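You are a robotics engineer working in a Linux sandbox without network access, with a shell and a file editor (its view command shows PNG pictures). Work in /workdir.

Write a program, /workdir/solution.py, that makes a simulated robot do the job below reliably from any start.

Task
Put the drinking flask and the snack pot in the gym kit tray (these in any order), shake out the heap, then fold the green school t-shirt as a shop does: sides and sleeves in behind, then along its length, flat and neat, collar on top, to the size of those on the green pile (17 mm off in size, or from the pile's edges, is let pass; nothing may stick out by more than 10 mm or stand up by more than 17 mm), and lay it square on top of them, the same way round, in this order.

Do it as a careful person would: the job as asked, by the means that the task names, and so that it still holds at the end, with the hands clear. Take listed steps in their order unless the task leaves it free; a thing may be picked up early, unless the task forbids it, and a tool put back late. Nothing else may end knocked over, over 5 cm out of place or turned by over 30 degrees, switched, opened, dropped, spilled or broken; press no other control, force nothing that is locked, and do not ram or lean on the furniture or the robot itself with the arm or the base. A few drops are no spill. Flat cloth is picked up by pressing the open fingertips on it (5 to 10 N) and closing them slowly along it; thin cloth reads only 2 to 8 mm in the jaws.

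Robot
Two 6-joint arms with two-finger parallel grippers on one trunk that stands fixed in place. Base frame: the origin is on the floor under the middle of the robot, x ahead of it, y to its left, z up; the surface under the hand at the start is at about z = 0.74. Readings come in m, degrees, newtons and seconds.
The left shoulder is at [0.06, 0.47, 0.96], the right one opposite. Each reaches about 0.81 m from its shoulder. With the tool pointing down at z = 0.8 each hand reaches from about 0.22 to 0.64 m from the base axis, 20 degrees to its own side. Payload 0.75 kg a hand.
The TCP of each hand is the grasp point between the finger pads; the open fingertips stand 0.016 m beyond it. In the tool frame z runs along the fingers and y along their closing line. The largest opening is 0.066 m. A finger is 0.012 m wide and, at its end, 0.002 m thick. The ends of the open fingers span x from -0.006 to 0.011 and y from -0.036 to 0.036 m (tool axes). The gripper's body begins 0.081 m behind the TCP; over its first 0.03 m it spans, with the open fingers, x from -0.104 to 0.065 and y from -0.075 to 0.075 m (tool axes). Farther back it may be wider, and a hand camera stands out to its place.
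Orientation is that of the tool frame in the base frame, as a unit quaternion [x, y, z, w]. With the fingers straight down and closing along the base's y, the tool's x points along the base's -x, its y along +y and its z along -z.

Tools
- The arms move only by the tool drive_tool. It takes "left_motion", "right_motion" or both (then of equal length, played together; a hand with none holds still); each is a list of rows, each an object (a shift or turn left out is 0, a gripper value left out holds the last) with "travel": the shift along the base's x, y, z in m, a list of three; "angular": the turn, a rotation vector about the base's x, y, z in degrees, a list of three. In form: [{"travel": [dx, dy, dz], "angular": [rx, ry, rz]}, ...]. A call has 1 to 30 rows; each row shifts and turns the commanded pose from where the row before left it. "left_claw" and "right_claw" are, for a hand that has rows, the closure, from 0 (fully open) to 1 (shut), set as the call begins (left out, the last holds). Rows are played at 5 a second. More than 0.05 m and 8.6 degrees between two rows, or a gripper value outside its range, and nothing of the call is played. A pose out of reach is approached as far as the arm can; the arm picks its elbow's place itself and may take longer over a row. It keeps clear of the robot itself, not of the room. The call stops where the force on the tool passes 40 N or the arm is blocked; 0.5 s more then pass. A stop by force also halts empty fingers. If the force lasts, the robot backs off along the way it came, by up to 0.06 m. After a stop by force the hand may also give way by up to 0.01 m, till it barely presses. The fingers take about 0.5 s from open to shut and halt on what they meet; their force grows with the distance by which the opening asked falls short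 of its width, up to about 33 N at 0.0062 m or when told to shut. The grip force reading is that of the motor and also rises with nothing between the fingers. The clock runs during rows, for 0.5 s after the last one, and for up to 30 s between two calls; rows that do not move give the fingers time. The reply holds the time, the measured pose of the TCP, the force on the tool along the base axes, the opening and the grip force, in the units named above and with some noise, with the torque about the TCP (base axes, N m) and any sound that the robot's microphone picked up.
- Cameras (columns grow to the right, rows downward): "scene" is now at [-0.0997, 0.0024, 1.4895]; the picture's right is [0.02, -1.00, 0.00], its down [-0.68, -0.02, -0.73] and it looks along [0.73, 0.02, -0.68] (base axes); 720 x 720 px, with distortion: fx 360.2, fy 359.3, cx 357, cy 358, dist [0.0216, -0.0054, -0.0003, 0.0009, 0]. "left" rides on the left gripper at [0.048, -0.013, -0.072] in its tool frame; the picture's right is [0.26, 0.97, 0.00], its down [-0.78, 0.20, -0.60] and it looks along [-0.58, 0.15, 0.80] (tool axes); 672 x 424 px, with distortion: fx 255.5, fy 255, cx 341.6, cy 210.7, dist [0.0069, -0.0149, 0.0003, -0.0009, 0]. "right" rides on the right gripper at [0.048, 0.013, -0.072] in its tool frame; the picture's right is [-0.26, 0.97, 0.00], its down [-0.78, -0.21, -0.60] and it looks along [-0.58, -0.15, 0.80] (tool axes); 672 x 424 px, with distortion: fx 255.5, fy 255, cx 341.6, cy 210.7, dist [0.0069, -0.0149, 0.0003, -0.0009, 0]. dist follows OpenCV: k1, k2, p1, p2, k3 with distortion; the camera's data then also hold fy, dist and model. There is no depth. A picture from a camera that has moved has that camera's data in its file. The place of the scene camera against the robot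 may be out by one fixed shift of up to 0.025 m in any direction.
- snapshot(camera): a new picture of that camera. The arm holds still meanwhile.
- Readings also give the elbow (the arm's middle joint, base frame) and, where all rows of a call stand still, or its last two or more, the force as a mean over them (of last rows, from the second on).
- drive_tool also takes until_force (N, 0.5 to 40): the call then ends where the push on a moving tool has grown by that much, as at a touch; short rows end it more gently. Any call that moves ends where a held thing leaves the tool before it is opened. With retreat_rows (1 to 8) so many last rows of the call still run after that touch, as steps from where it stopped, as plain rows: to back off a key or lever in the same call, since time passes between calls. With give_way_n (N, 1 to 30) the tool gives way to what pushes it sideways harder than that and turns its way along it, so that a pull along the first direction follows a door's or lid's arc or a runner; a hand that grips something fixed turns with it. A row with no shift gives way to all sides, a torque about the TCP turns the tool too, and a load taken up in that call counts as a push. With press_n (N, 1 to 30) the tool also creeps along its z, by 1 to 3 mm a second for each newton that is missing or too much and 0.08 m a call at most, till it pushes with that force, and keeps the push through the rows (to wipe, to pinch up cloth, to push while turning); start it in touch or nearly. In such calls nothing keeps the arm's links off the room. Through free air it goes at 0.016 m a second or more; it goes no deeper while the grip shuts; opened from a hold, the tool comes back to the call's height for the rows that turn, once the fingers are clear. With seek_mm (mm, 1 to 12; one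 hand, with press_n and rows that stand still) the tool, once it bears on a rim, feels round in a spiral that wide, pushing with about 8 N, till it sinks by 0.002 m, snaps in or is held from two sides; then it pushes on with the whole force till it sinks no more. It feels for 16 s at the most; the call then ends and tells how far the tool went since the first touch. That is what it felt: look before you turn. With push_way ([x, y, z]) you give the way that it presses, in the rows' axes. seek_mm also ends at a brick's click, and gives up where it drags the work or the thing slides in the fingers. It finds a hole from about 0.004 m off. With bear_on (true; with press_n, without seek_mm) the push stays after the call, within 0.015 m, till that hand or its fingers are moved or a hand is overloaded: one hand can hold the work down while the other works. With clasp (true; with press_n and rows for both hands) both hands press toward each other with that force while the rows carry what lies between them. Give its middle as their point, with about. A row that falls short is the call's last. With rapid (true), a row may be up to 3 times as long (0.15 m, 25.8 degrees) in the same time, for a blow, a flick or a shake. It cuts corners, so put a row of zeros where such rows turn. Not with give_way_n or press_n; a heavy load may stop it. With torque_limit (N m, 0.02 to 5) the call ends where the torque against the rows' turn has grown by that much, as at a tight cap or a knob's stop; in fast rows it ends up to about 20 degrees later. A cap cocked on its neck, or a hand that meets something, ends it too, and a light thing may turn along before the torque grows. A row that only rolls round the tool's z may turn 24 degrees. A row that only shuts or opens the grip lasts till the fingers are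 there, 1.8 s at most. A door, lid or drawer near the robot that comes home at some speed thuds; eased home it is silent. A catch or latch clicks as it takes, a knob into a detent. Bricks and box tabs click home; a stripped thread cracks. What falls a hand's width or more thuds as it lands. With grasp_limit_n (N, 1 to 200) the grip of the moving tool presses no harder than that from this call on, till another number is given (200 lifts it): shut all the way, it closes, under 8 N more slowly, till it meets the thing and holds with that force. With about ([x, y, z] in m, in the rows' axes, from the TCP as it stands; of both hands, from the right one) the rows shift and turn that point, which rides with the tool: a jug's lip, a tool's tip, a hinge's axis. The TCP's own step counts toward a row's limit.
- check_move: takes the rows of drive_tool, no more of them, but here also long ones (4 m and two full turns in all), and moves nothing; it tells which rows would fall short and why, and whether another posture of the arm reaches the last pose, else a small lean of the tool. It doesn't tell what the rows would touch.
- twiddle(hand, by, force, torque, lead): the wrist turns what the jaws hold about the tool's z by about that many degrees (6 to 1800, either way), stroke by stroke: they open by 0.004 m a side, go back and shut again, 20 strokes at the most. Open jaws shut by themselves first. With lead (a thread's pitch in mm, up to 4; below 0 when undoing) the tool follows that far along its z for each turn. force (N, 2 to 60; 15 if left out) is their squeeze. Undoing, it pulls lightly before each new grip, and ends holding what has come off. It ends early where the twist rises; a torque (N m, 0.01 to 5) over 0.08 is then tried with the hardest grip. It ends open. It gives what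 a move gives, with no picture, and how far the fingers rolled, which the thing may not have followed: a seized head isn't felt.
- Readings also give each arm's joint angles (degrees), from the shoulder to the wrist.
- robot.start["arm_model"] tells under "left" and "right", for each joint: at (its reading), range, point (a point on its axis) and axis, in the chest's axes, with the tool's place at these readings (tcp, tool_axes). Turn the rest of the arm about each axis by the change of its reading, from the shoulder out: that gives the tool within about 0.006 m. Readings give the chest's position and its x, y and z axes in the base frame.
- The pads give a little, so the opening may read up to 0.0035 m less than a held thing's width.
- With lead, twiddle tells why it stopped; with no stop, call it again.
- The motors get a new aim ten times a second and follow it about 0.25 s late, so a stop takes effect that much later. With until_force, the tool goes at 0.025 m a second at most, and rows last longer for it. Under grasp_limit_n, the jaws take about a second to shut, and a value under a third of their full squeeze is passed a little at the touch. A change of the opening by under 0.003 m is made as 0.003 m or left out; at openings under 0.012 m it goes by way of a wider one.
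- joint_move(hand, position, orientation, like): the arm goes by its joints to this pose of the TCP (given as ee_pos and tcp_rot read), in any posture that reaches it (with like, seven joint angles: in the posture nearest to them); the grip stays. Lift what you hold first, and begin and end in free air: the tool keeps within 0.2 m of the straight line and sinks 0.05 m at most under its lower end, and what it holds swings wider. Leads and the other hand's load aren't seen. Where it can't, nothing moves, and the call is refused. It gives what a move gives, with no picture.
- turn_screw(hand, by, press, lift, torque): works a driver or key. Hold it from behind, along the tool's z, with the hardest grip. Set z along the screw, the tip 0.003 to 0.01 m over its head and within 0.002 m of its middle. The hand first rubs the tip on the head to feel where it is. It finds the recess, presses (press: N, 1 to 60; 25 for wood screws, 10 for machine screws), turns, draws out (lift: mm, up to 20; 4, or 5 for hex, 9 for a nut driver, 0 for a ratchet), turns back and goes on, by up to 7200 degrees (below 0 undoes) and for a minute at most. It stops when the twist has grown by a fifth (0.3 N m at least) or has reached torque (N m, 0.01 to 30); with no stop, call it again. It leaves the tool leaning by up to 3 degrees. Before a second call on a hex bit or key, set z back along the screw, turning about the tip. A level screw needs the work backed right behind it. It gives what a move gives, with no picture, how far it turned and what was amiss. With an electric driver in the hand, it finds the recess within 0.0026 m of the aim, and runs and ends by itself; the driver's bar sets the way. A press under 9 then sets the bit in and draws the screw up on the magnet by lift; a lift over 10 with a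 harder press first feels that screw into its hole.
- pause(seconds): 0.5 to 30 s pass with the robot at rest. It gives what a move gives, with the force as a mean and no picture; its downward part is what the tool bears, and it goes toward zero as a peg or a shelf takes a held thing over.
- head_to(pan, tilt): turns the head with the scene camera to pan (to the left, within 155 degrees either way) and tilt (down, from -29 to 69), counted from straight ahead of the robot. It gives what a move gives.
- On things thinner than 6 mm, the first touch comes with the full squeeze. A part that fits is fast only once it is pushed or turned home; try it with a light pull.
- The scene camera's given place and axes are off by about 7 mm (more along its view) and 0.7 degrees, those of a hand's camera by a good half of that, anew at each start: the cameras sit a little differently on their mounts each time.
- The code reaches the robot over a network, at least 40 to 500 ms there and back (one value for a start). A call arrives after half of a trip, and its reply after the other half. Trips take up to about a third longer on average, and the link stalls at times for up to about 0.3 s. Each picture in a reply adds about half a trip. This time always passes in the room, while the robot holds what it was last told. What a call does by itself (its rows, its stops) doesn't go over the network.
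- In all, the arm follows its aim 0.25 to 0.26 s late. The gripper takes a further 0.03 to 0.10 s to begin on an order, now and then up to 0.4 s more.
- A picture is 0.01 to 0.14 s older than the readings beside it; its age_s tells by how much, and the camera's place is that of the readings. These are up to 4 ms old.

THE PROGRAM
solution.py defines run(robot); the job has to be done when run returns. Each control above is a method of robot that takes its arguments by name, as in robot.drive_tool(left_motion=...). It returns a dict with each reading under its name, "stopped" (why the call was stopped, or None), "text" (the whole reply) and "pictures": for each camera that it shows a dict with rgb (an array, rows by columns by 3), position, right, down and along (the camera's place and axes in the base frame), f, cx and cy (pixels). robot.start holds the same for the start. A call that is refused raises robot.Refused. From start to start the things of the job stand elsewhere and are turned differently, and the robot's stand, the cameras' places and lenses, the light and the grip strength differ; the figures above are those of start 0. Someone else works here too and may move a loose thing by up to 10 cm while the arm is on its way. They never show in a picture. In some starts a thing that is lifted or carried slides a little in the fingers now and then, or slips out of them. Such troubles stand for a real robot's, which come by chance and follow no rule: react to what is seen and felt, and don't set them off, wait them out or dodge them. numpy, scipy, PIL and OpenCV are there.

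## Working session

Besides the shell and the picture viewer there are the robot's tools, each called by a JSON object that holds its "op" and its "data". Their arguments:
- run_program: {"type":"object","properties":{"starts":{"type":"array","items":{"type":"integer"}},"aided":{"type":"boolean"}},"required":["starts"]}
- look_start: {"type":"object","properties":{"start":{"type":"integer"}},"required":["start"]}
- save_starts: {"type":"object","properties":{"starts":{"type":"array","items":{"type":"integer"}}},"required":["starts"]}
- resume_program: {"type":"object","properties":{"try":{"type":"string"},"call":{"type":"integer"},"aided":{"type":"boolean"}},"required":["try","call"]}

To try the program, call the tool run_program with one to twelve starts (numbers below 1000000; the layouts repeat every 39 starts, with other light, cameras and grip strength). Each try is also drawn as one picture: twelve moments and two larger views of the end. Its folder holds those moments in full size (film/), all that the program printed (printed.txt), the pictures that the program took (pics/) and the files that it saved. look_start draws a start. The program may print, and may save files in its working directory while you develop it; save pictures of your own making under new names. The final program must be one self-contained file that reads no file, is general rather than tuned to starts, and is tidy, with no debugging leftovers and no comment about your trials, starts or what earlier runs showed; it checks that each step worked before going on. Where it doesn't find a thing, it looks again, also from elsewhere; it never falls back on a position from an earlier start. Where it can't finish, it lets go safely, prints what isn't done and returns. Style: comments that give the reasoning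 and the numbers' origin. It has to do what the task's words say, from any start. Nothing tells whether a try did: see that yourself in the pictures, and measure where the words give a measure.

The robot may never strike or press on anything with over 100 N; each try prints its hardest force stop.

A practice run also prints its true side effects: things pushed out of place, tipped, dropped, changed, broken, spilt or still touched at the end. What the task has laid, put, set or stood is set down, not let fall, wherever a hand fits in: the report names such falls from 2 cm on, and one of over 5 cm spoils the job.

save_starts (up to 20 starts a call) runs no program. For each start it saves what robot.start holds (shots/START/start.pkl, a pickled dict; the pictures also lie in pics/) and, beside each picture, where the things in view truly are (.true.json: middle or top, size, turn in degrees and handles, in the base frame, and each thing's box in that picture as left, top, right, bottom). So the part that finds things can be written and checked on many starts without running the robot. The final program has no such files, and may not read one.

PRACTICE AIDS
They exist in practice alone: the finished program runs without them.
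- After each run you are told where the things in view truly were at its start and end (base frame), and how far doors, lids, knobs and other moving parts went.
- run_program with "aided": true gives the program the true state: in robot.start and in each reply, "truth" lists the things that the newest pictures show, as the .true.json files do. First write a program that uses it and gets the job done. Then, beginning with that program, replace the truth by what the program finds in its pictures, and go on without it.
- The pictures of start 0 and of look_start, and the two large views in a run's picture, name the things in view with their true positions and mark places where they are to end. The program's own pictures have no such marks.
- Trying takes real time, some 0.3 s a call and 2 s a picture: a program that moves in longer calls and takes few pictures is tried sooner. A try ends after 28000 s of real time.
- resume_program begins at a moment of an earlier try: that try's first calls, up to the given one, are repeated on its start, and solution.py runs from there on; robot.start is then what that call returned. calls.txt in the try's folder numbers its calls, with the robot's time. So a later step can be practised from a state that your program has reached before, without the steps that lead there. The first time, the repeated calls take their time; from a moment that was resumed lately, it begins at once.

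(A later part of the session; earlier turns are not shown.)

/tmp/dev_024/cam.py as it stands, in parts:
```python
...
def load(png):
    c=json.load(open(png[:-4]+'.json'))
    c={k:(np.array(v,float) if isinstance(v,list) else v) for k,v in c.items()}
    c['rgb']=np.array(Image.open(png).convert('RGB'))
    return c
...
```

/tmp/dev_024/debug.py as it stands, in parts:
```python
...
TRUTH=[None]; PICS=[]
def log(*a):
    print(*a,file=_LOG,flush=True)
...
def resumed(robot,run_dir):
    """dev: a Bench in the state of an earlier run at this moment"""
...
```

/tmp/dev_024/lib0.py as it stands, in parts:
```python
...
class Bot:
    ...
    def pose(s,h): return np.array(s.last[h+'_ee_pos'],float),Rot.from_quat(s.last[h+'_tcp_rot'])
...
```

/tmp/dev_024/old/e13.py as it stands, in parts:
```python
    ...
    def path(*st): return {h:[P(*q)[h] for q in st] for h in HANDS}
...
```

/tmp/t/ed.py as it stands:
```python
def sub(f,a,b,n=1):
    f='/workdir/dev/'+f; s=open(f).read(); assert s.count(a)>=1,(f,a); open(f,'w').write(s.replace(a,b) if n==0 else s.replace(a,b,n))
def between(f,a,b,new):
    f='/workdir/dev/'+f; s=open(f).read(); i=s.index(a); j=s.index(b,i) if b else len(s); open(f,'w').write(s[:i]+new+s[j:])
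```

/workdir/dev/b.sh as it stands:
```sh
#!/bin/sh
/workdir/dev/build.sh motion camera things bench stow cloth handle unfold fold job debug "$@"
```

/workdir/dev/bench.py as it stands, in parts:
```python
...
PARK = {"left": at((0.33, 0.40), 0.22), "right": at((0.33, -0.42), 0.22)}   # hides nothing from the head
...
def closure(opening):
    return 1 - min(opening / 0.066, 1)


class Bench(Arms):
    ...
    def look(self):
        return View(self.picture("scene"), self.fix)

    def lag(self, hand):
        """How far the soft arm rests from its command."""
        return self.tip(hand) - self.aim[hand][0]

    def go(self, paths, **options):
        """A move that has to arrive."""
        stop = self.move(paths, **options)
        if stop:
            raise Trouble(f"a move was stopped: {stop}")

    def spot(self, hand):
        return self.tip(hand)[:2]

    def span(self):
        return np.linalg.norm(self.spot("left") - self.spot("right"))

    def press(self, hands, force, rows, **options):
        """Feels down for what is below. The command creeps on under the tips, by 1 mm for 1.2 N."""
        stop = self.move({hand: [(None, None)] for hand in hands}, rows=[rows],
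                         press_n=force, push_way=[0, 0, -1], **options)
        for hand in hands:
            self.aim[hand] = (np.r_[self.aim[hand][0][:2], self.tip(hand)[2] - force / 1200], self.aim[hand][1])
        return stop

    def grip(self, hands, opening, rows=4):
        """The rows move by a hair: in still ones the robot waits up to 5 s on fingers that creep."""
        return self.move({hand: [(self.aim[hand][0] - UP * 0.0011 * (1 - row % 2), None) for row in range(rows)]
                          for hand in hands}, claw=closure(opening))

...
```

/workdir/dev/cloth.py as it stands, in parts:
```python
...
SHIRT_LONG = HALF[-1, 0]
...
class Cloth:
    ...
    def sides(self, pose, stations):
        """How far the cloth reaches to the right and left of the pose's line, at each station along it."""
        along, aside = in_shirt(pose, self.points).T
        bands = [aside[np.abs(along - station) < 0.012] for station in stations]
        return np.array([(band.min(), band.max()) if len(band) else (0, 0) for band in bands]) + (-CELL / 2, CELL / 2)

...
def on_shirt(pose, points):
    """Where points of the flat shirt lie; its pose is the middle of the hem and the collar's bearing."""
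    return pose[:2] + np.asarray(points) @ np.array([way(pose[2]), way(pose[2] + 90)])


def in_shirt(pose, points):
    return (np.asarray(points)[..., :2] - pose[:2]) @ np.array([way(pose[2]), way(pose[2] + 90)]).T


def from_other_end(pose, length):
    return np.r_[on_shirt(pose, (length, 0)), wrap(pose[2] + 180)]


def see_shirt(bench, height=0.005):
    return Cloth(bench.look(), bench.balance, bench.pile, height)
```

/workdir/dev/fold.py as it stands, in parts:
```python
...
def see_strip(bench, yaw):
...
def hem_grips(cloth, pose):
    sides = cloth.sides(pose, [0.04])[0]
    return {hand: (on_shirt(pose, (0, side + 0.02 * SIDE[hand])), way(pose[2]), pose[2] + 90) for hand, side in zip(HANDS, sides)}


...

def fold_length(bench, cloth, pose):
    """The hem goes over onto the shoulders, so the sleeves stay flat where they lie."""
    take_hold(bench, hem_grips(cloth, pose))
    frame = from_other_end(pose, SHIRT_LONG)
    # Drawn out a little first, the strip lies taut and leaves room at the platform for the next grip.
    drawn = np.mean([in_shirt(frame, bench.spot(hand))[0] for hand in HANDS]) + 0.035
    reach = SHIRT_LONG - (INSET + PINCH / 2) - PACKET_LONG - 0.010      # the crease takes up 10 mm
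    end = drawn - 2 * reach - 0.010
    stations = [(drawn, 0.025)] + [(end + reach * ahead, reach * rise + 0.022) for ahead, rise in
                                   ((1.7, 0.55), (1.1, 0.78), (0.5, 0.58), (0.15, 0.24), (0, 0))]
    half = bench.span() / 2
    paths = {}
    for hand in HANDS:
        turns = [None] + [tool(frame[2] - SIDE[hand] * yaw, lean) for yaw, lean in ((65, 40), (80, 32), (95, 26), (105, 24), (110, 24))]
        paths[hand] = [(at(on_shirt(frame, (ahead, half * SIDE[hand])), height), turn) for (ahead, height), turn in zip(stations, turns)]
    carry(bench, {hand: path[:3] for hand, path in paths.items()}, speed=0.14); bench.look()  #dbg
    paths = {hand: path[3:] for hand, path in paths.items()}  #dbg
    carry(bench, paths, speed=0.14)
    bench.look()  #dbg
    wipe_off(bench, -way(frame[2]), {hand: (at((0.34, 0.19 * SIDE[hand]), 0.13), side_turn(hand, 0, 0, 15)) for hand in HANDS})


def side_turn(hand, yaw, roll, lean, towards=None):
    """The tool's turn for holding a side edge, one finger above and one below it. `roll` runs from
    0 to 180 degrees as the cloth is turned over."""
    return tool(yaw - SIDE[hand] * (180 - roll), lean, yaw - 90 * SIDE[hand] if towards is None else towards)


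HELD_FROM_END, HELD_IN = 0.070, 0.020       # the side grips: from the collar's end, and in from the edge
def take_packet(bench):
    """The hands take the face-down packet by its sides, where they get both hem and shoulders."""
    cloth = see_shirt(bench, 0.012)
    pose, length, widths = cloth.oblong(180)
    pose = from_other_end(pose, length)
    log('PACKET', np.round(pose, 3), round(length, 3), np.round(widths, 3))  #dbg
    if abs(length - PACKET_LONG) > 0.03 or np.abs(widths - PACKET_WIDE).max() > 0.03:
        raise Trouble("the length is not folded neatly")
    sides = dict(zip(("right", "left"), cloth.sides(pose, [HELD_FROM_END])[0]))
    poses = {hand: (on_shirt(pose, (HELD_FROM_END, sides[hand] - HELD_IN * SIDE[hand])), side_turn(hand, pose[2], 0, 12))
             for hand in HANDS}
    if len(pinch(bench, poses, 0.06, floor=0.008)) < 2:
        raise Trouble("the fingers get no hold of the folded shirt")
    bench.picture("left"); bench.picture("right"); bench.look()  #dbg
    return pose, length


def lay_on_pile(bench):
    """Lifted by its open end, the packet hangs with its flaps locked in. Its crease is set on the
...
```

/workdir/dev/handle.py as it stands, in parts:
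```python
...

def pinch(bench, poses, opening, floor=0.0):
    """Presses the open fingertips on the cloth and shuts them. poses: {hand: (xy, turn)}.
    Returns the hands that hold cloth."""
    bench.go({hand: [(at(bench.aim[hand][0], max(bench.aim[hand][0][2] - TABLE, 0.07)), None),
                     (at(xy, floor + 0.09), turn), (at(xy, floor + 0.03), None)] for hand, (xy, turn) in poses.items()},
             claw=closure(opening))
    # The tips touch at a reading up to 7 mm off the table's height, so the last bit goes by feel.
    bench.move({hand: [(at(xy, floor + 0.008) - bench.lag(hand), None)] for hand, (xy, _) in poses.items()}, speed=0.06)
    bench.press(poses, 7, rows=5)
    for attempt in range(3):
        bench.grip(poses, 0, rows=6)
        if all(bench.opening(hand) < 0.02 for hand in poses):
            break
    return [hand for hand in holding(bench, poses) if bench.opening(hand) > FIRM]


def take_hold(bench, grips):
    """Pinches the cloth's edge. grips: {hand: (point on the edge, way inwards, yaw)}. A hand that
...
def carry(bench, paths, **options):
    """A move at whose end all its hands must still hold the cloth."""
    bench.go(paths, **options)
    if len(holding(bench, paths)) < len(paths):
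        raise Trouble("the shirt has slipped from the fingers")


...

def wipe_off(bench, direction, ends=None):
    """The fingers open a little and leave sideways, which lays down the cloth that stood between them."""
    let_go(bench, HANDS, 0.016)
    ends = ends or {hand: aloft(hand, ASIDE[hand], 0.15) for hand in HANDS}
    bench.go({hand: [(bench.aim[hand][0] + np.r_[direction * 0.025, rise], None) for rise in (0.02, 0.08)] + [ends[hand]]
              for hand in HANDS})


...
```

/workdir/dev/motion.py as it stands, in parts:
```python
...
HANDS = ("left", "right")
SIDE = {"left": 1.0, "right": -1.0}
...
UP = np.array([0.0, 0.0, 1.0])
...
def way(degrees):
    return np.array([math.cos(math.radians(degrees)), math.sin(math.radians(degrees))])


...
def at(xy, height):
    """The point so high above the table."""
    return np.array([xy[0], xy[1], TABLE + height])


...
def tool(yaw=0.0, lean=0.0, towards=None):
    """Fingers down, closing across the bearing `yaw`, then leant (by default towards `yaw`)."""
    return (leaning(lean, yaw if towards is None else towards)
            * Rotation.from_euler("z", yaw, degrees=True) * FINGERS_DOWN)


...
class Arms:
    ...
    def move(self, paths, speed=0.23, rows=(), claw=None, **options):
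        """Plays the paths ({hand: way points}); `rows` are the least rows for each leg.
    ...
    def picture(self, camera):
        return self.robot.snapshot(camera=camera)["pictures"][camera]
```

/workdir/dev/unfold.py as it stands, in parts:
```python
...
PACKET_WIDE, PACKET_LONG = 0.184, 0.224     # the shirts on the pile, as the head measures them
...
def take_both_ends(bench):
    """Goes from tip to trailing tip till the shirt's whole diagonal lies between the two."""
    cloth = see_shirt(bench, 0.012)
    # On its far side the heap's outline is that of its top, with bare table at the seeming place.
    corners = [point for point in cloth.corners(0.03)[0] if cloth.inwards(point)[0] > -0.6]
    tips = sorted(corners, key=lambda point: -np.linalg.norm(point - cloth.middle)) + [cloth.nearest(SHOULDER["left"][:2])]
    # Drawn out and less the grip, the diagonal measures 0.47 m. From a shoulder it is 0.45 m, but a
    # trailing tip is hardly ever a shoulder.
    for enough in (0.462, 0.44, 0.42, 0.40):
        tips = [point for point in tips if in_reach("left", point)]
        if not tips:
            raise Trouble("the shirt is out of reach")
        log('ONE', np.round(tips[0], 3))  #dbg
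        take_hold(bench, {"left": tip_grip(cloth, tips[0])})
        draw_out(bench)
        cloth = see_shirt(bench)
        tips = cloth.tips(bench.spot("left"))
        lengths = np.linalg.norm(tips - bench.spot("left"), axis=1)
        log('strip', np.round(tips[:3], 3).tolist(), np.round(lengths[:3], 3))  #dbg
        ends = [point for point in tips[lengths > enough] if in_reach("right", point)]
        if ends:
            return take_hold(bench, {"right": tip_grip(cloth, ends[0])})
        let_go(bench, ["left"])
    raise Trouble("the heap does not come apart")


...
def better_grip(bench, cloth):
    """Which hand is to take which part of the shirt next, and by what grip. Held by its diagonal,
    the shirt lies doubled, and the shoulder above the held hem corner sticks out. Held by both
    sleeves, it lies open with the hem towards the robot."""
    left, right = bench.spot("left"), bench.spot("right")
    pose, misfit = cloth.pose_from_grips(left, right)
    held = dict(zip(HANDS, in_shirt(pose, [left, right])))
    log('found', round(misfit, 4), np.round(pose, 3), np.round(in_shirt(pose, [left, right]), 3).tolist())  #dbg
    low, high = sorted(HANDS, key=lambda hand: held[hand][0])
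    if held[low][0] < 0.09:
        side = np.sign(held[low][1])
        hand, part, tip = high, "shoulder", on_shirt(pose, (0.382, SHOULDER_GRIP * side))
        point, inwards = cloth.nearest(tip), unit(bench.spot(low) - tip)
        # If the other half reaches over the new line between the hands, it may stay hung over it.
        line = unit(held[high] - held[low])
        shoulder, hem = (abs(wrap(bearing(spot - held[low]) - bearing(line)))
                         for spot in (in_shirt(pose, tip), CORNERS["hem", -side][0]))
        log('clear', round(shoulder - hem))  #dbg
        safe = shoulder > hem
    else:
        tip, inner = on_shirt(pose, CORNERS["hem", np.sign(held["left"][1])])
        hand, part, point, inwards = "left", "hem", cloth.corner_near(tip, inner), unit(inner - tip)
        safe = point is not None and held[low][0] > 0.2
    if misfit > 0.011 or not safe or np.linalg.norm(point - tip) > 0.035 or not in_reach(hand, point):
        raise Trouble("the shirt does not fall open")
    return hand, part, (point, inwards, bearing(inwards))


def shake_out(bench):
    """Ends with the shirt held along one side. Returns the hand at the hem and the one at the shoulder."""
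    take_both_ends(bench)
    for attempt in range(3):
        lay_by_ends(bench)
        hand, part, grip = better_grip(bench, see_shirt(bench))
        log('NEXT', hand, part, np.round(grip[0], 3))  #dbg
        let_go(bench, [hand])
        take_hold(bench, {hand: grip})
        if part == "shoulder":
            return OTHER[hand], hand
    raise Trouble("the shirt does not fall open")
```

View /tmp/p.png

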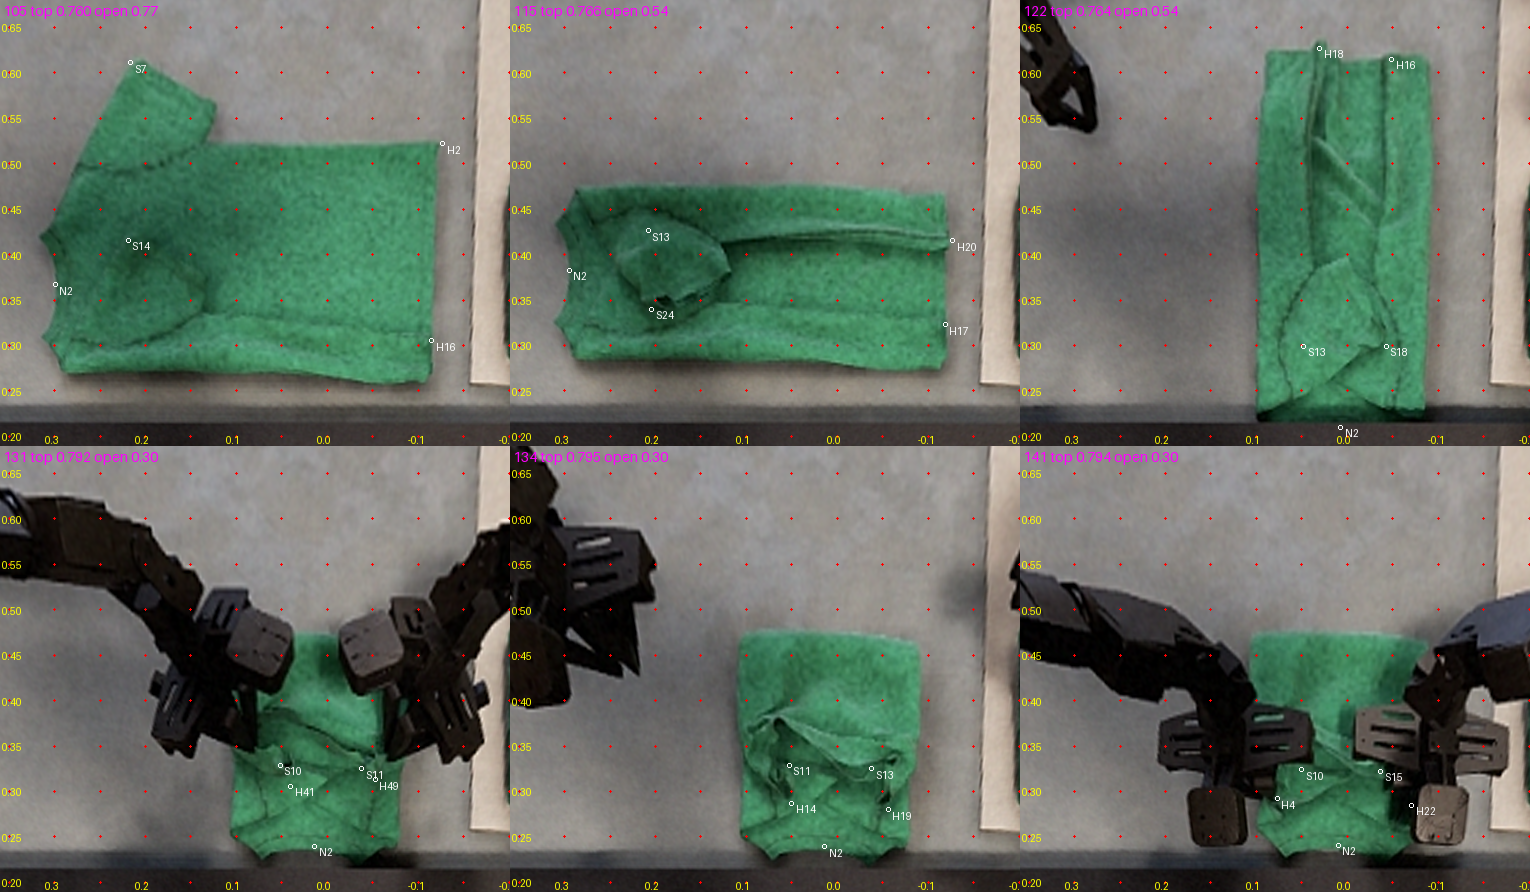

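View /tmp/o.png

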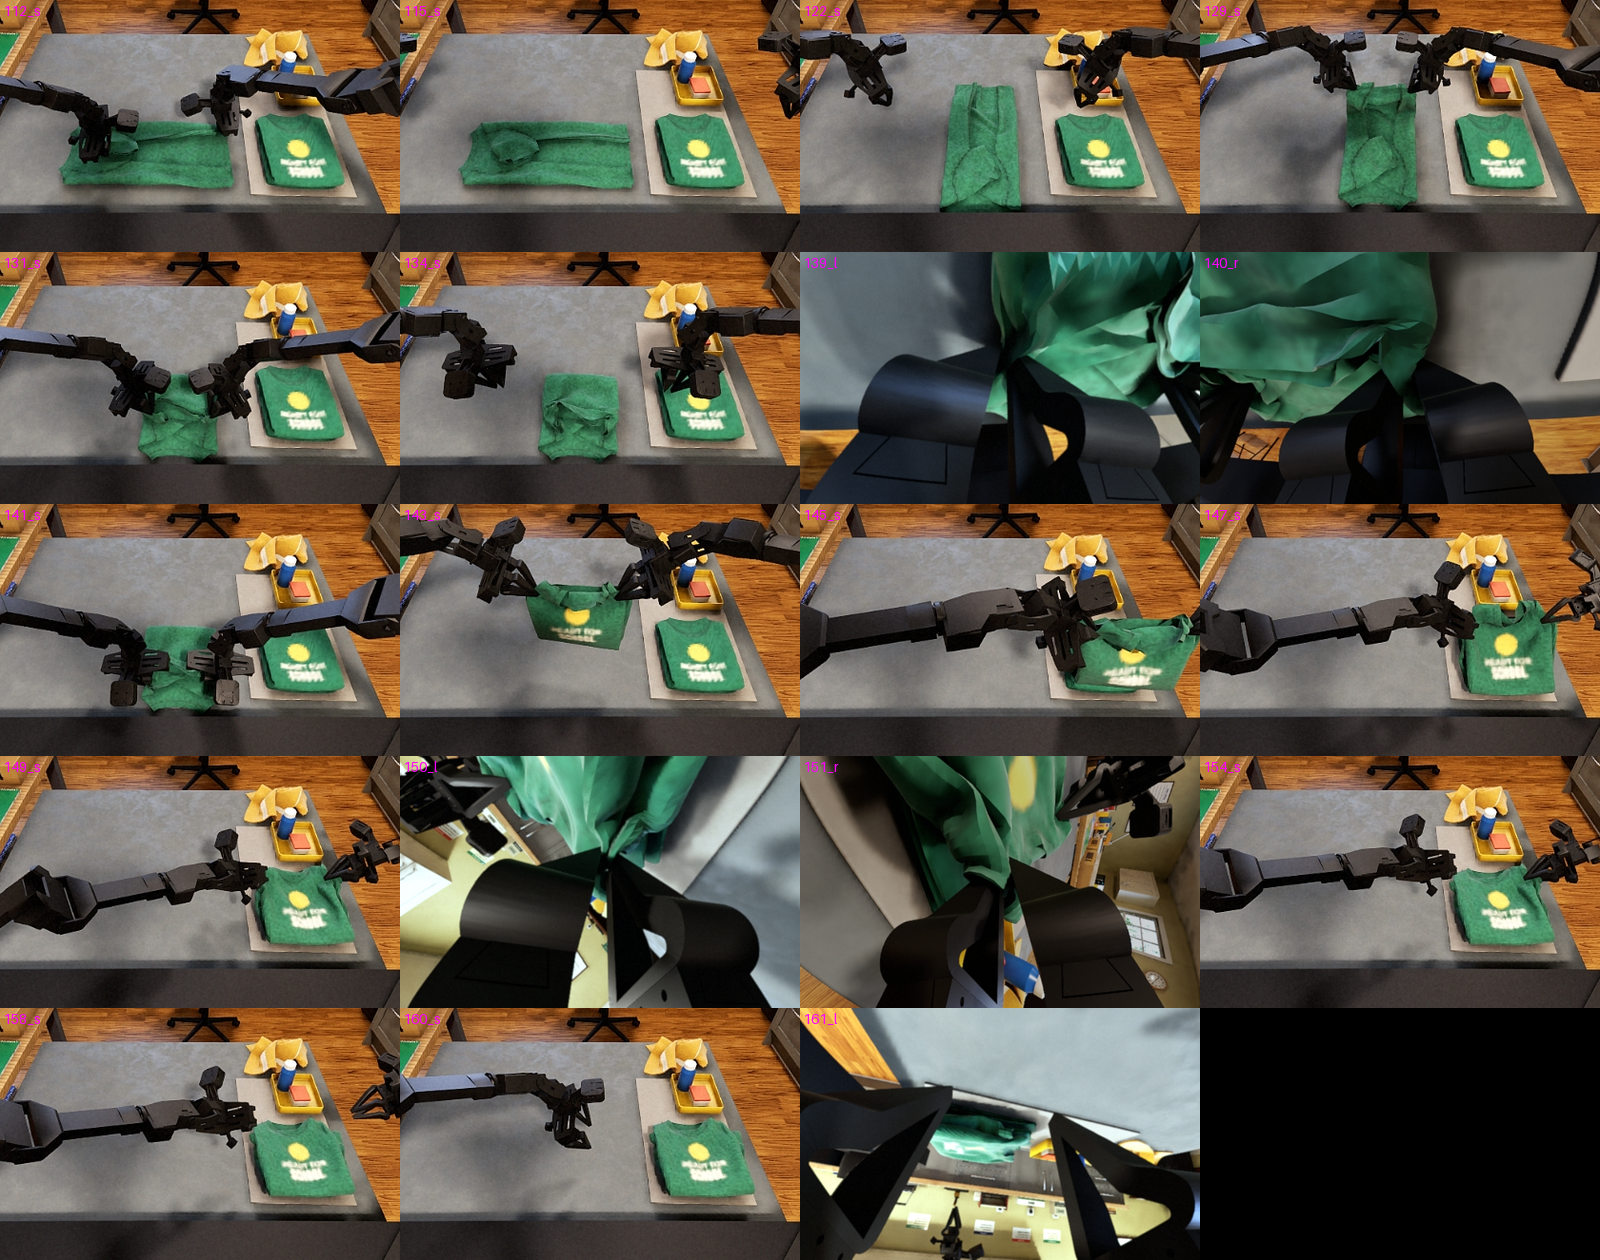

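```bash
cd /workdir; python3 - <<'E'
import pickle,sys
sys.path.insert(0,'dev')
P=pickle.load(open('runs/028_start46/pics.pkl','rb'))
for p in P:
    if p['file'][:3] in('115','122','134','160'):
        for t in p['truth']:
            if 't-shirt' in t['name'] and (p['file'][:3]=='160' or 'school' in t['name']): print(p['file'],t)
from PIL import Image
a=Image.open('runs/028_start46/pics/160_scene.png').crop((400,350,580,490)).resize((900,700),Image.LANCZOS)
b=Image.open('runs/028_start46/pics/161_left.png').rotate(180).crop((230,120,500,330)).resize((900,700),Image.LANCZOS)
im=Image.new('RGB',(1800,700)); im.paste(a,(0,0)); im.paste(b,(900,0)); im.save('/tmp/o.png')
E
ls runs/028_start46 runs/028_start46/film; grep -n "" runs/028_start46/calls.txt | sed -n '100,140p' | cut -c1-110; cat dev/things.py
```

```text
115_scene.png {'name': 'green school t-shirt', 'centre': [0.38, 0.1, 0.747], 'corners': [[0.288, 0.289, 0.75], [0.276, -0.118, 0.747], [0.471, -0.12, 0.746], [0.473, 0.288, 0.744]], 'top_z': 0.766, 'own_corners': [[0.415, -0.127, 0.76], [0.323, -0.119, 0.757], [0.426, 0.208, 0.753], [0.34, 0.204, 0.764]], 'lies_open': 0.54, 'neck': [0.383, 0.295, 0.742]}
122_scene.png {'name': 'green school t-shirt', 'centre': [0.403, 0.001, 0.747], 'corners': [[0.221, 0.096, 0.743], [0.215, -0.088, 0.749], [0.616, -0.096, 0.744], [0.624, 0.087, 0.742]], 'top_z': 0.764, 'own_corners': [[0.627, 0.03, 0.758], [0.615, -0.049, 0.756], [0.299, 0.048, 0.753], [0.299, -0.043, 0.758]], 'lies_open': 0.54, 'neck': [0.21, 0.007, 0.742]}
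134_scene.png {'name': 'green school t-shirt', 'centre': [0.366, 0.007, 0.752], 'corners': [[0.243, -0.081, 0.749], [0.458, -0.092, 0.748], [0.469, 0.096, 0.752], [0.253, 0.104, 0.744]], 'top_z': 0.795, 'own_corners': [[0.287, 0.05, 0.754], [0.28, -0.056, 0.759], [0.329, 0.053, 0.751], [0.325, -0.038, 0.753]], 'lies_open': 0.3, 'neck': [0.239, 0.014, 0.742]}
160_scene.png {'name': 'green school t-shirt', 'centre': [0.352, -0.289, 0.8], 'corners': [[0.256, -0.386, 0.801], [0.43, -0.416, 0.797], [0.454, -0.189, 0.795], [0.255, -0.198, 0.799]], 'top_z': 0.825, 'own_corners': [[0.427, -0.205, 0.798], [0.438, -0.396, 0.797], [0.356, -0.277, 0.797], [0.344, -0.293, 0.792]], 'lies_open': 0.31, 'neck': [0.461, -0.288, 0.789]}
160_scene.png {'name': 'folded green t-shirt', 'centre': [0.378, -0.296, 0.777], 'size': [0.189, 0.229, 0.021], 'yaw': -90.0, 'tilt': 0, 'foot_top_z': [0.767, 0.788]}
160_scene.png {'name': 'folded green t-shirt', 'centre': [0.388, -0.293, 0.756], 'size': [0.189, 0.229, 0.021], 'yaw': -93.0, 'tilt': 0, 'foot_top_z': [0.744, 0.768]}
runs/028_start46:
cal.pkl
calls.txt
film
film.png
log.txt
pics
pics.pkl
pile.pkl
printed.txt
solution.py
states.pkl

runs/028_start46/film:
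00_0s.png
01_21s.png
02_40s.png
03_62s.png
04_83s.png
05_107s.png
06_128s.png
07_159s.png
08_186s.png
09_207s.png
10_215s.png
11_222s.png
100:100 173.6 s drive_tool
101:101 176.6 s drive_tool
102:102 176.6 s snapshot
103:103 179.2 s drive_tool
104:104 180.4 s drive_tool
105:105 182.0 s drive_tool
106:106 183.8 s drive_tool
107:107 186.4 s drive_tool
108:108 186.5 s snapshot
109:109 189.1 s drive_tool
110:110 189.1 s snapshot
111:111 190.5 s drive_tool
112:112 193.5 s drive_tool
113:113 193.6 s snapshot
114:114 196.1 s drive_tool
115:115 197.3 s drive_tool
116:116 198.9 s drive_tool
117:117 199.8 s drive_tool
118:118 199.8 s snapshot
119:119 200.0 s snapshot
120:120 200.1 s snapshot
121:121 203.7 s drive_tool
122:122 203.8 s snapshot
123:123 206.9 s drive_tool
124:124 207.0 s snapshot
125:125 209.8 s drive_tool
126:126 209.9 s snapshot
127:127 212.1 s drive_tool
128:128 212.1 s snapshot
129:129 212.3 s snapshot
130:130 212.4 s snapshot
131:131 213.6 s drive_tool
132:132 215.4 s drive_tool
133:133 215.4 s snapshot
134:134 216.3 s drive_tool
135:135 217.5 s drive_tool
136:136 219.2 s drive_tool
137:137 219.3 s snapshot
138:138 221.9 s drive_tool
139:139 222.0 s snapshot
140:140 222.1 s snapshot


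# ----------------------------------------------------------------------------------------------
# Finding the solid things
# ----------------------------------------------------------------------------------------------
TABLE_X, TABLE_Y = (0.215, 0.90), (-0.45, 0.52)      # the part of the table top that the head sees
BOARD = 0.006                                           # the board that all but the heap stand on
POT_LONG, POT_WIDE, POT_TALL = 0.064, 0.050, 0.033
FLASK_WIDE, FLASK_TALL, FLASK_BLUE = 0.043, 0.103, 0.068   # blue up to its white cap
TRAY_LONG, TRAY_WIDE, TRAY_TALL, TRAY_FLOOR = 0.150, 0.130, 0.030, 0.004
PILE_LONG, PILE_WIDE, PILE_TALL = 0.214, 0.176, 0.042


def ramp(values, low, high):
    return np.clip((values - low) / (high - low), 0, 1)


def colours(view, balance):
    """Hue (degrees), saturation and brightness, after the table's grey has been made neutral."""
    rgb = cv2.GaussianBlur(view.rgb.astype(np.float32), (0, 0), 0.6) * np.float32(balance.mean() / balance)
    return np.moveaxis(cv2.cvtColor(rgb + 3, cv2.COLOR_RGB2HSV), -1, 0)


def table_grey(view):
    """The median colour of the pale, bare table."""
    x, y = np.meshgrid(np.linspace(0.25, 0.85, 40), np.linspace(-0.12, 0.48, 40))
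    rgb = view.sample(view.rgb, np.stack([x, y, np.full_like(x, TABLE)], -1)).reshape(-1, 3).astype(float)
    bare = rgb.min(1) > np.maximum(0.7 * rgb.max(1), 50)
    return np.median(rgb[bare] if bare.any() else rgb, axis=0)


def likeness(view, balance, hues, least_saturation, least_chroma):
    """From 0 to 1, how well each pixel fits this colour."""
    hue, saturation, brightness = colours(view, balance)
    hue = hue - 10 * ramp(brightness, 220, 255)     # overexposed, the warm colours turn yellower
    off = np.abs(wrap(hue - sum(hues) / 2)) - (hues[1] - hues[0]) / 2
    return (ramp(-off, -4, 4) * ramp(saturation, least_saturation - 0.08, least_saturation + 0.08)
            * ramp(saturation * brightness, least_chroma * 0.8, least_chroma * 1.2)).astype(np.float32)


# Hues, least saturation and least chroma, each about halfway between the thing and the board.
BLUE, ORANGE, YELLOW = ((198, 250), 0.42, 15), ((-5, 25), 0.25, 66), ((28, 70), 0.25, 70)
GREEN = ((105, 186), 0.25, 3)       # overexposed, it turns cyan


def box(long, wide, low, high, radius=0.0):
    return np.array([[*(np.sign(way(angle)) * (long / 2 - radius, wide / 2 - radius) + way(angle) * radius), z]
                     for angle in range(15, 360, 30) for z in (low, high)])


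def placed(shape, pose):
    """The points of a shape at the pose (x, y, yaw in degrees), standing on the board."""
    return Rotation.from_euler("z", pose[2], degrees=True).apply(shape) + at(pose, BOARD)


ROUND = np.array([way(angle) * FLASK_WIDE / 2 for angle in range(0, 360, 20)])
SHAPES = {
    "pot": (ORANGE, box(POT_LONG, POT_WIDE, POT_TALL - 0.006, POT_TALL)),
    "flask": (BLUE, np.array([[*rim, z] for rim in ROUND for z in (0, FLASK_BLUE)])),
    "lying flask": (BLUE, np.array([[x, rim[0], rim[1] + FLASK_WIDE / 2] for rim in ROUND
                                    for x in (-FLASK_BLUE / 2, FLASK_BLUE / 2)])),
    "tray": (YELLOW, box(TRAY_LONG, TRAY_WIDE, 0, TRAY_TALL, 0.015)),
    "pile": (GREEN, np.array([[x, y * side, z] for side in (1, -1) for z in (0.012, PILE_TALL - 0.002)
                              for x, y in ((0.102, 0.05), (0.085, 0.088), (-0.092, 0.084), (-0.105, 0.04))])),
}


def outline_fit(view, like, shape, pose, margin):
    """The colour's step across the shape's outline, `margin` pixels to either side, from 0 to 1."""
    hull = cv2.convexHull(view.pixel(placed(shape, pose)).astype(np.float32))[:, 0].astype(float)
    edges = np.roll(hull, -1, 0) - hull
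    lengths = np.linalg.norm(edges, axis=1) + 1e-9
    normals = np.c_[edges[:, 1], -edges[:, 0]] / lengths[:, None]
    spots = hull[:, None] + edges[:, None] * ((np.arange(16) + 0.5) / 16)[:, None]
    offsets = np.array([-1, -0.5, 0.5, 1])
    points = spots + normals[:, None] * offsets[:, None, None, None] * margin
    seen = ndimage.map_coordinates(like, [points[..., 1], points[..., 0]], order=1).mean(2)
    return -np.sign(offsets) @ seen @ lengths / lengths.sum() / 2


def locate(view, balance, name, near, within):
    """The best pose (x, y, yaw) of the named thing around `near`, and how well it fits."""
    colour, shape = SHAPES[name]
    like = likeness(view, balance, *colour)
    cell = 0.004
    x, y = np.meshgrid(np.arange(*TABLE_X, cell), np.arange(*TABLE_Y, cell), indexing="ij")
    plan = view.sample(like, np.stack([x, y, np.full_like(x, TABLE + BOARD + shape[:, 2].mean())], -1))
    # Patches of the thing's size that are full of its colour, with little of it around.
    size = max(int(np.ptp(shape[:, 1]) / cell), 3)
    fill = ndimage.uniform_filter(plan, size) - 0.5 * ndimage.uniform_filter(plan, 2 * size)
    fill[np.hypot(x - near[0], y - near[1]) > within] = -1
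    peaks = np.argwhere(fill == ndimage.maximum_filter(fill, size // 2))
    spots = [(x[i, j], y[i, j]) for i, j in sorted(peaks, key=lambda peak: -fill[tuple(peak)])[:3]]
    per_metre = view.focal[0] / np.linalg.norm(at(spots[0], 0) - view.place)
    yaws = (0,) if name == "flask" else range(-75, 91, 15)
    poses = [np.array([spot[0] + ahead, spot[1], yaw])
             for spot in spots for yaw in yaws for ahead in (-0.012, 0, 0.012)]
    for margin in (0.012, 0.004):
        def misfit(pose):
            return -outline_fit(view, like, shape, pose, margin * per_metre)
        fits = [optimize.minimize(misfit, pose, method="Nelder-Mead", options={
            "initial_simplex": np.vstack([pose, pose + np.diag([margin / 2, margin / 2, 4])]),
            "xatol": 0.05, "fatol": 3e-4, "maxfev": 120}) for pose in sorted(poses, key=misfit)[:4]]
        poses = [fit.x for fit in fits]
    best = min(fits, key=lambda fit: fit.fun)
    return np.array([*best.x[:2], wrap(best.x[2], 180)]), -best.fun
```

View /tmp/o.png

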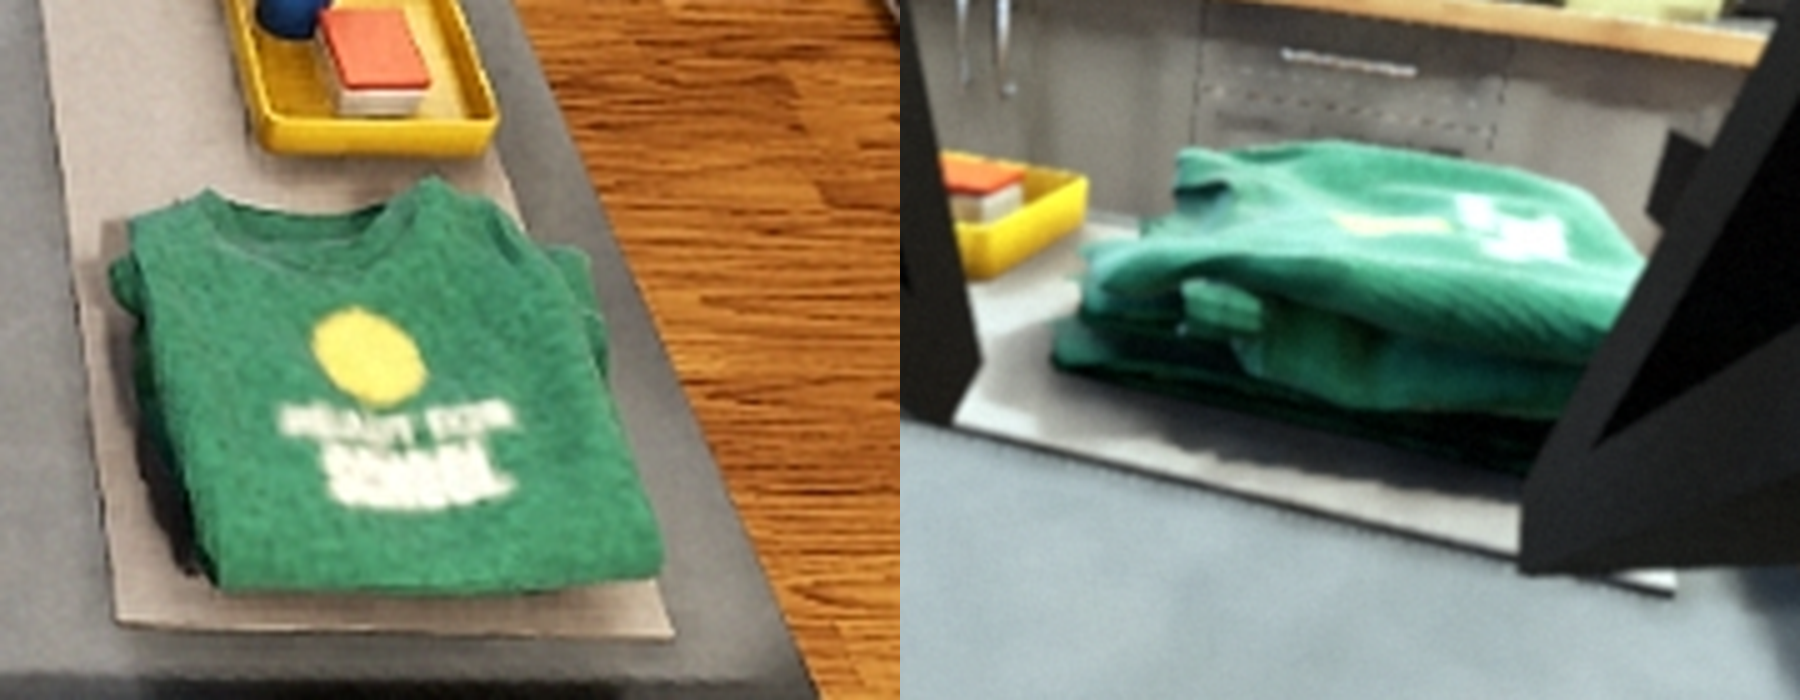

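```bash
cd /workdir; cat /tmp/t/ed.py; cat /tmp/t/d3.py | head -60; cp -r dev /tmp/dev_028; python3 - <<'E'
exec(open('/tmp/t/ed.py').read())
import os; os.chdir('/workdir/dev')
sub('unfold.py','''    # Drawn out and less the grip, the diagonal measures 0.47 m. From a shoulder it is 0.45 m, but a
    # trailing tip is hardly ever a shoulder.
    for enough in (0.462, 0.44, 0.42, 0.40):''','''    # Drawn out and less the grip, the diagonal measures 0.44 to 0.48 m.
    for enough in (0.445, 0.435, 0.42, 0.40):''')
sub('unfold.py','safe = shoulder > hem','safe = shoulder > hem - 9        # degrees; a corner of up to 4 cm slips off')
between('fold.py','def fold_length','def side_turn','''def fold_length(bench, cloth, pose):
    """The hem goes over onto the shoulders, so the sleeves stay flat where they lie."""
    take_hold(bench, hem_grips(cloth, pose))
    frame, half = from_other_end(pose, SHIRT_LONG), bench.span() / 2

    def follow(stations, **options):
        carry(bench, {hand: [(at(on_shirt(frame, (ahead, half * SIDE[hand])), height),
                              side_turn(hand, frame[2], roll, lean) if roll else None)
                             for ahead, height, roll, lean in stations] for hand in HANDS}, **options)

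    # Drawn out a little first, the strip lies taut and leaves room at the platform for the next grip.
    drawn = np.mean([in_shirt(frame, bench.spot(hand))[0] for hand in HANDS]) + 0.045
    reach = SHIRT_LONG - PACKET_LONG - 0.036        # the fingers and the crease take up so much
    end = drawn - 2 * reach
    follow([(drawn, 0.035, None, None)] * 2 + [(end + reach * ahead, reach * rise + 0.035, roll, lean) for ahead, rise, roll, lean in
                                               ((1.7, 0.45, 112, 42), (1.1, 0.68, 90, 40), (0.5, 0.48, 65, 38), (0, 0.08, 45, 36))],
           speed=0.14)
    # The crease rolls on by half of what the hem moves.
    along, aside = in_shirt(frame, see_shirt(bench, 0.012).points).T
    excess = np.ptp(along[np.abs(aside) < 0.06]) - 0.008 - PACKET_LONG
    log('EXCESS', round(excess, 4), np.round(frame, 3), round(end, 3))  #dbg
    follow([(end - np.clip(2 * excess, 0, 0.05), 0.022, 35, 34)], speed=0.06)
    bench.look(); bench.picture("left"); bench.picture("right")  #dbg
    wipe_off(bench, {hand: way(frame[2] + 135 * SIDE[hand]) * 1.3 for hand in HANDS},
             {hand: (at((0.34, 0.19 * SIDE[hand]), 0.13), side_turn(hand, 0, 0, 15)) for hand in HANDS}, rise=0.008)


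''')
sub('handle.py','def wipe_off(bench, direction, ends=None):','def wipe_off(bench, direction, ends=None, rise=0.02):')
sub('handle.py','''    bench.go({hand: [(bench.aim[hand][0] + np.r_[direction * 0.025, rise], None) for rise in (0.02, 0.08)] + [ends[hand]]
              for hand in HANDS})''','''    ways = direction if isinstance(direction, dict) else dict.fromkeys(HANDS, direction)
    bench.go({hand: [(bench.aim[hand][0] + np.r_[ways[hand] * 0.025, height], None) for height in (rise, 0.08)] + [ends[hand]]
              for hand in HANDS})''')
sub('handle.py','def pinch(bench, poses, opening, floor=0.0):','def pinch(bench, poses, opening, floor=0.0, shifts=None):')
sub('handle.py','''    for attempt in range(3):
        bench.grip(poses, 0, rows=6)''','''    for share in (0.62, 0.28) if shifts else ():
        bench.move({hand: [(bench.aim[hand][0] + np.r_[shifts[hand] / 2, 0], None)] for hand in poses}, claw=closure(opening * share))
    for attempt in range(3):
        bench.grip(poses, 0, rows=6)''')
sub('fold.py','''    poses = {hand: (on_shirt(pose, (HELD_FROM_END, sides[hand] - HELD_IN * SIDE[hand])), side_turn(hand, pose[2], 0, 12))
             for hand in HANDS}
    if len(pinch(bench, poses, 0.06, floor=0.008)) < 2:''','''    poses = {hand: (on_shirt(pose, (HELD_FROM_END, sides[hand] - 0.010 * SIDE[hand])), side_turn(hand, pose[2], 0, 10))
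             for hand in HANDS}
    if len(pinch(bench, poses, 0.055, floor=0.008, shifts={hand: way(pose[2] - 90 * SIDE[hand]) * 0.014 for hand in HANDS})) < 2:''')
sub('fold.py','''    pose = from_other_end(pose, length)
    log('PACKET\'''','''    pose, length = from_other_end(pose, length), length - 0.008     # the crease's roll hides so much table
    log('PACKET\'''')
E
cat > dev/e1.py <<'E'

def pile_truth(tag):
    for t in TRUTH[0] or []:
        if t['name']=='green school t-shirt': log(tag,'shirt',t['centre'],t['corners'],t['top_z'])
    log(tag,'pile',[(t['centre'],t['yaw']) for t in TRUTH[0] or [] if t['name']=='folded green t-shirt'])
def nudge(b,shift,turn):
    h='right'; c=b.pile[:2]+(0.004,-0.008)
    b.go({h:[(at(c,0.15),tool(0)),(at(c,0.09),None)]},claw=0)
    b.move({h:[(at(c,0.066)-b.lag(h),None)]},speed=0.06)
    b.press([h],3,rows=5)
    b.move({h:[(b.aim[h][0]+np.r_[shift,0],tool(turn))]},speed=0.03,rows=[4],press_n=3,push_way=[0,0,-1])
    b.go({h:[(b.aim[h][0]+UP*0.08,None),(PARK[h]+(0,-0.13,0),tool(0))]})
    b.look(); pile_truth('NUDGE')
@guarded
def run(robot):
    b=resumed(robot,'028_start46')
    fold_length(b,*see_strip(b,180))
    lay_on_pile(b); pile_truth('END')
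    nudge(b,(0.008,-0.015),5); b.picture('left')
    print('done')
E
dev/b.sh e1; python3 /tmp/t/d3.py 2>&1 | tail -20
```

```text
def sub(f,a,b,n=1):
    f='/workdir/dev/'+f; s=open(f).read(); assert s.count(a)>=1,(f,a); open(f,'w').write(s.replace(a,b) if n==0 else s.replace(a,b,n))
def between(f,a,b,new):
    f='/workdir/dev/'+f; s=open(f).read(); i=s.index(a); j=s.index(b,i) if b else len(s); open(f,'w').write(s[:i]+new+s[j:])
exec(open('/tmp/t/dry.py').read())
import traceback
def tr(name,f):
    try: r=f(); print('ok',name); return r
    except Exception as e: print('FAIL',name); traceback.print_exc()
FULL=np.vstack([HALF,(0.40,0),HALF[::-1]*(1,-1)])
def setsee(*polys):
    L=list(polys)
    def f(bench,height=0):
        c=synth(L.pop(0) if len(L)>1 else L[0]); c.print=np.zeros((0,2)); return c
    solution.see_shirt=f
def rect(pose,L,W): return on_shirt(np.array(pose,float),[(0,-W/2),(L,-W/2),(L,W/2),(0,W/2)])
b.pile=np.array([0.38,-0.295,2.0])
heap=np.array([0.45,0.14])+np.array([way(a)*(0.1+0.03*(a%90==0)) for a in range(0,360,15)])
strip=np.array([(0.31,0.39),(0.40,0.2),(0.40,-0.05),(0.36,-0.09),(0.30,0.1)])
for pair in ([(0.31,0.24),(0.012,-0.142)],[(0.012,0.142),(0.31,-0.24)],[(0.31,0.24),(0.31,-0.24)]):
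    b.park(); setsee(heap,strip); tr('ends',lambda:take_both_ends(b)); tr('lay',lambda:lay_by_ends(b))
    L,R=b.spot('left'),b.spot('right'); pair=np.array(pair); yaw=bearing(L-R)-bearing(pair[0]-pair[1]); pose=np.r_[(L+R)/2-turned(pair.mean(0),yaw),yaw]
    P=on_shirt(pose,resampled(FULL,0.004)); u=unit(L-R); d=beside(P,R,u); n=np.array([u[1],-u[0]])
    P=P+np.outer(-np.abs(d)-d,n); m=np.zeros(PLAN.shape[:2],np.uint8)
    for sel in (d>=0,d<0):
        k=np.flatnonzero(sel&~np.roll(sel,1))[0]; Q=np.roll(P,-k,0)[np.roll(sel,-k)]; cv2.fillPoly(m,[np.round(to_plan(Q))[:,::-1].astype(np.int32)],1)
    o=max(cv2.findContours(m,cv2.RETR_EXTERNAL,cv2.CHAIN_APPROX_NONE)[0],key=len); c=synth(from_plan(o[:,0,::-1]))
    ch=tr('better',lambda:better_grip(b,c)); print(ch)
    if ch: let_go(b,[ch[0]]); tr('take',lambda:take_hold(b,{ch[0]:ch[2]})); tr('side',lambda:lay_by_side(b,ch[0],False,False)); tr('aside',lambda:lay_aside(b))
for hands in (('right','left'),('left','right')):
  for free in (NEAR,FAR):
    for x0 in (0.30,0.5):
        b.park(); take_hold(b,{'right':(np.array([x0,-0.09]),way(90),90),'left':(np.array([x0,0.31]),way(-90),-90)})
        tr('side',lambda:lay_by_side(b,hands[1],True,free==FAR))
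    side=free*SIDE[hands[1]]; hem=b.spot(hands[0]); yaw=bearing(b.spot(hands[1])-hem); pose=np.r_[hem+turned((-0.015,0.1*side),yaw),yaw]
    tr('wipe',lambda:wipe_off(b,np.array([free,0.])))
    Q=FULL.copy(); Q[:,1]=np.maximum(Q[:,1]*side,-0.093)*side; c=synth(on_shirt(pose,Q))
    tr('second %s %s %s'%(hands,free,np.round(pose,3)),lambda:second_side(b,hands,c,pose,side,0.093))
    setsee(rect(pose,0.42,0.186)); tr('turn',lambda:turn_strip(b,hands[1]))
for hands in (('right','left'),('left','right')):
  for pose in ((0.63,0,180),(0.635,0.01,184),(0.62,-0.01,176)):
    b.park(); s=SIDE[hands[1]]; setsee(rect((0.40,0.1-0.2*s,90*s),0.42,0.184),rect(pose,0.42,0.184)); r=tr('turn2',lambda:turn_strip(b,hands[1]))
    if r: tr('fold_length',lambda:fold_length(b,*r))
    setsee(rect((0.27,0,0),0.224,0.186)); solution.locate=lambda *a:(b.pile,0.9); tr('pile',lambda:lay_on_pile(b))
b.park(); setsee(rect((0.66,0.02,186),0.42,0.184),rect((0.63,0,180),0.42,0.184)); tr('again',lambda:slide_strip(b,np.array((0.66,0.02,-174)),-1));tr('again',lambda:slide_strip(b,np.array((0.66,0.02,186)),1))
ok turn2
ok fold_length
ok pile
ok turn2
ok fold_length
ok pile
ok turn2
ok fold_length
ok pile
ok turn2
ok fold_length
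ok pile
ok turn2
ok fold_length
ok pile
ok turn2
ok fold_length
ok pile
ok again
ok again
```

{"op": "resume_program", "data": {"try": "028_start46", "call": 101, "aided": true}}

```text
start 46: the program ran to its end; ended at 233 s after 50 calls; force stops 0; side effects: none; picture: runs/029_start46/film.png
truly, at the start (base frame, m): drinking flask middle [0.66, -0.222, 0.797], turned -91.0 degrees; gym tray top [0.615, -0.348, 0.75], turned -91.0 degrees; snack pot middle [0.572, -0.22, 0.762], turned -91.0 degrees; green school t-shirt middle [0.46, 0.163, 0.774], its own corners (two of the hem, then the upper outer ends) [[0.467, 0.207, 0.741], [0.487, 0.157, 0.742], [0.469, 0.047, 0.741], [0.402, 0.203, 0.741]], the middle of its top edge [0.459, 0.133, 0.796], 18% lying open; folded green t-shirt middle [0.378, -0.295, 0.777], turned -90.0 degrees; folded green t-shirt middle [0.388, -0.293, 0.756], turned -93.0 degrees; pile board middle [0.478, -0.293, 0.743], turned -91.0 degrees; gym kit tray middle [0.615, -0.348, 0.761], turned -91.0 degrees
truly, at the end (base frame, m): drinking flask middle [0.649, -0.321, 0.801], turned -91.0 degrees; gym tray top [0.614, -0.348, 0.75], turned -91.0 degrees; snack pot middle [0.596, -0.353, 0.766], turned -88.0 degrees; green school t-shirt middle [0.347, -0.29, 0.802], its own corners (two of the hem, then the upper outer ends) [[0.44, -0.229, 0.797], [0.446, -0.351, 0.793], [0.36, -0.248, 0.798], [0.359, -0.32, 0.794]], the middle of its top edge [0.43, -0.276, 0.8], 26% lying open; folded green t-shirt middle [0.378, -0.296, 0.777], turned -90.0 degrees; folded green t-shirt middle [0.388, -0.293, 0.756], turned -93.0 degrees; pile board middle [0.478, -0.293, 0.743], turned -91.0 degrees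; gym kit tray middle [0.614, -0.348, 0.761], turned -91.0 degrees
done
```

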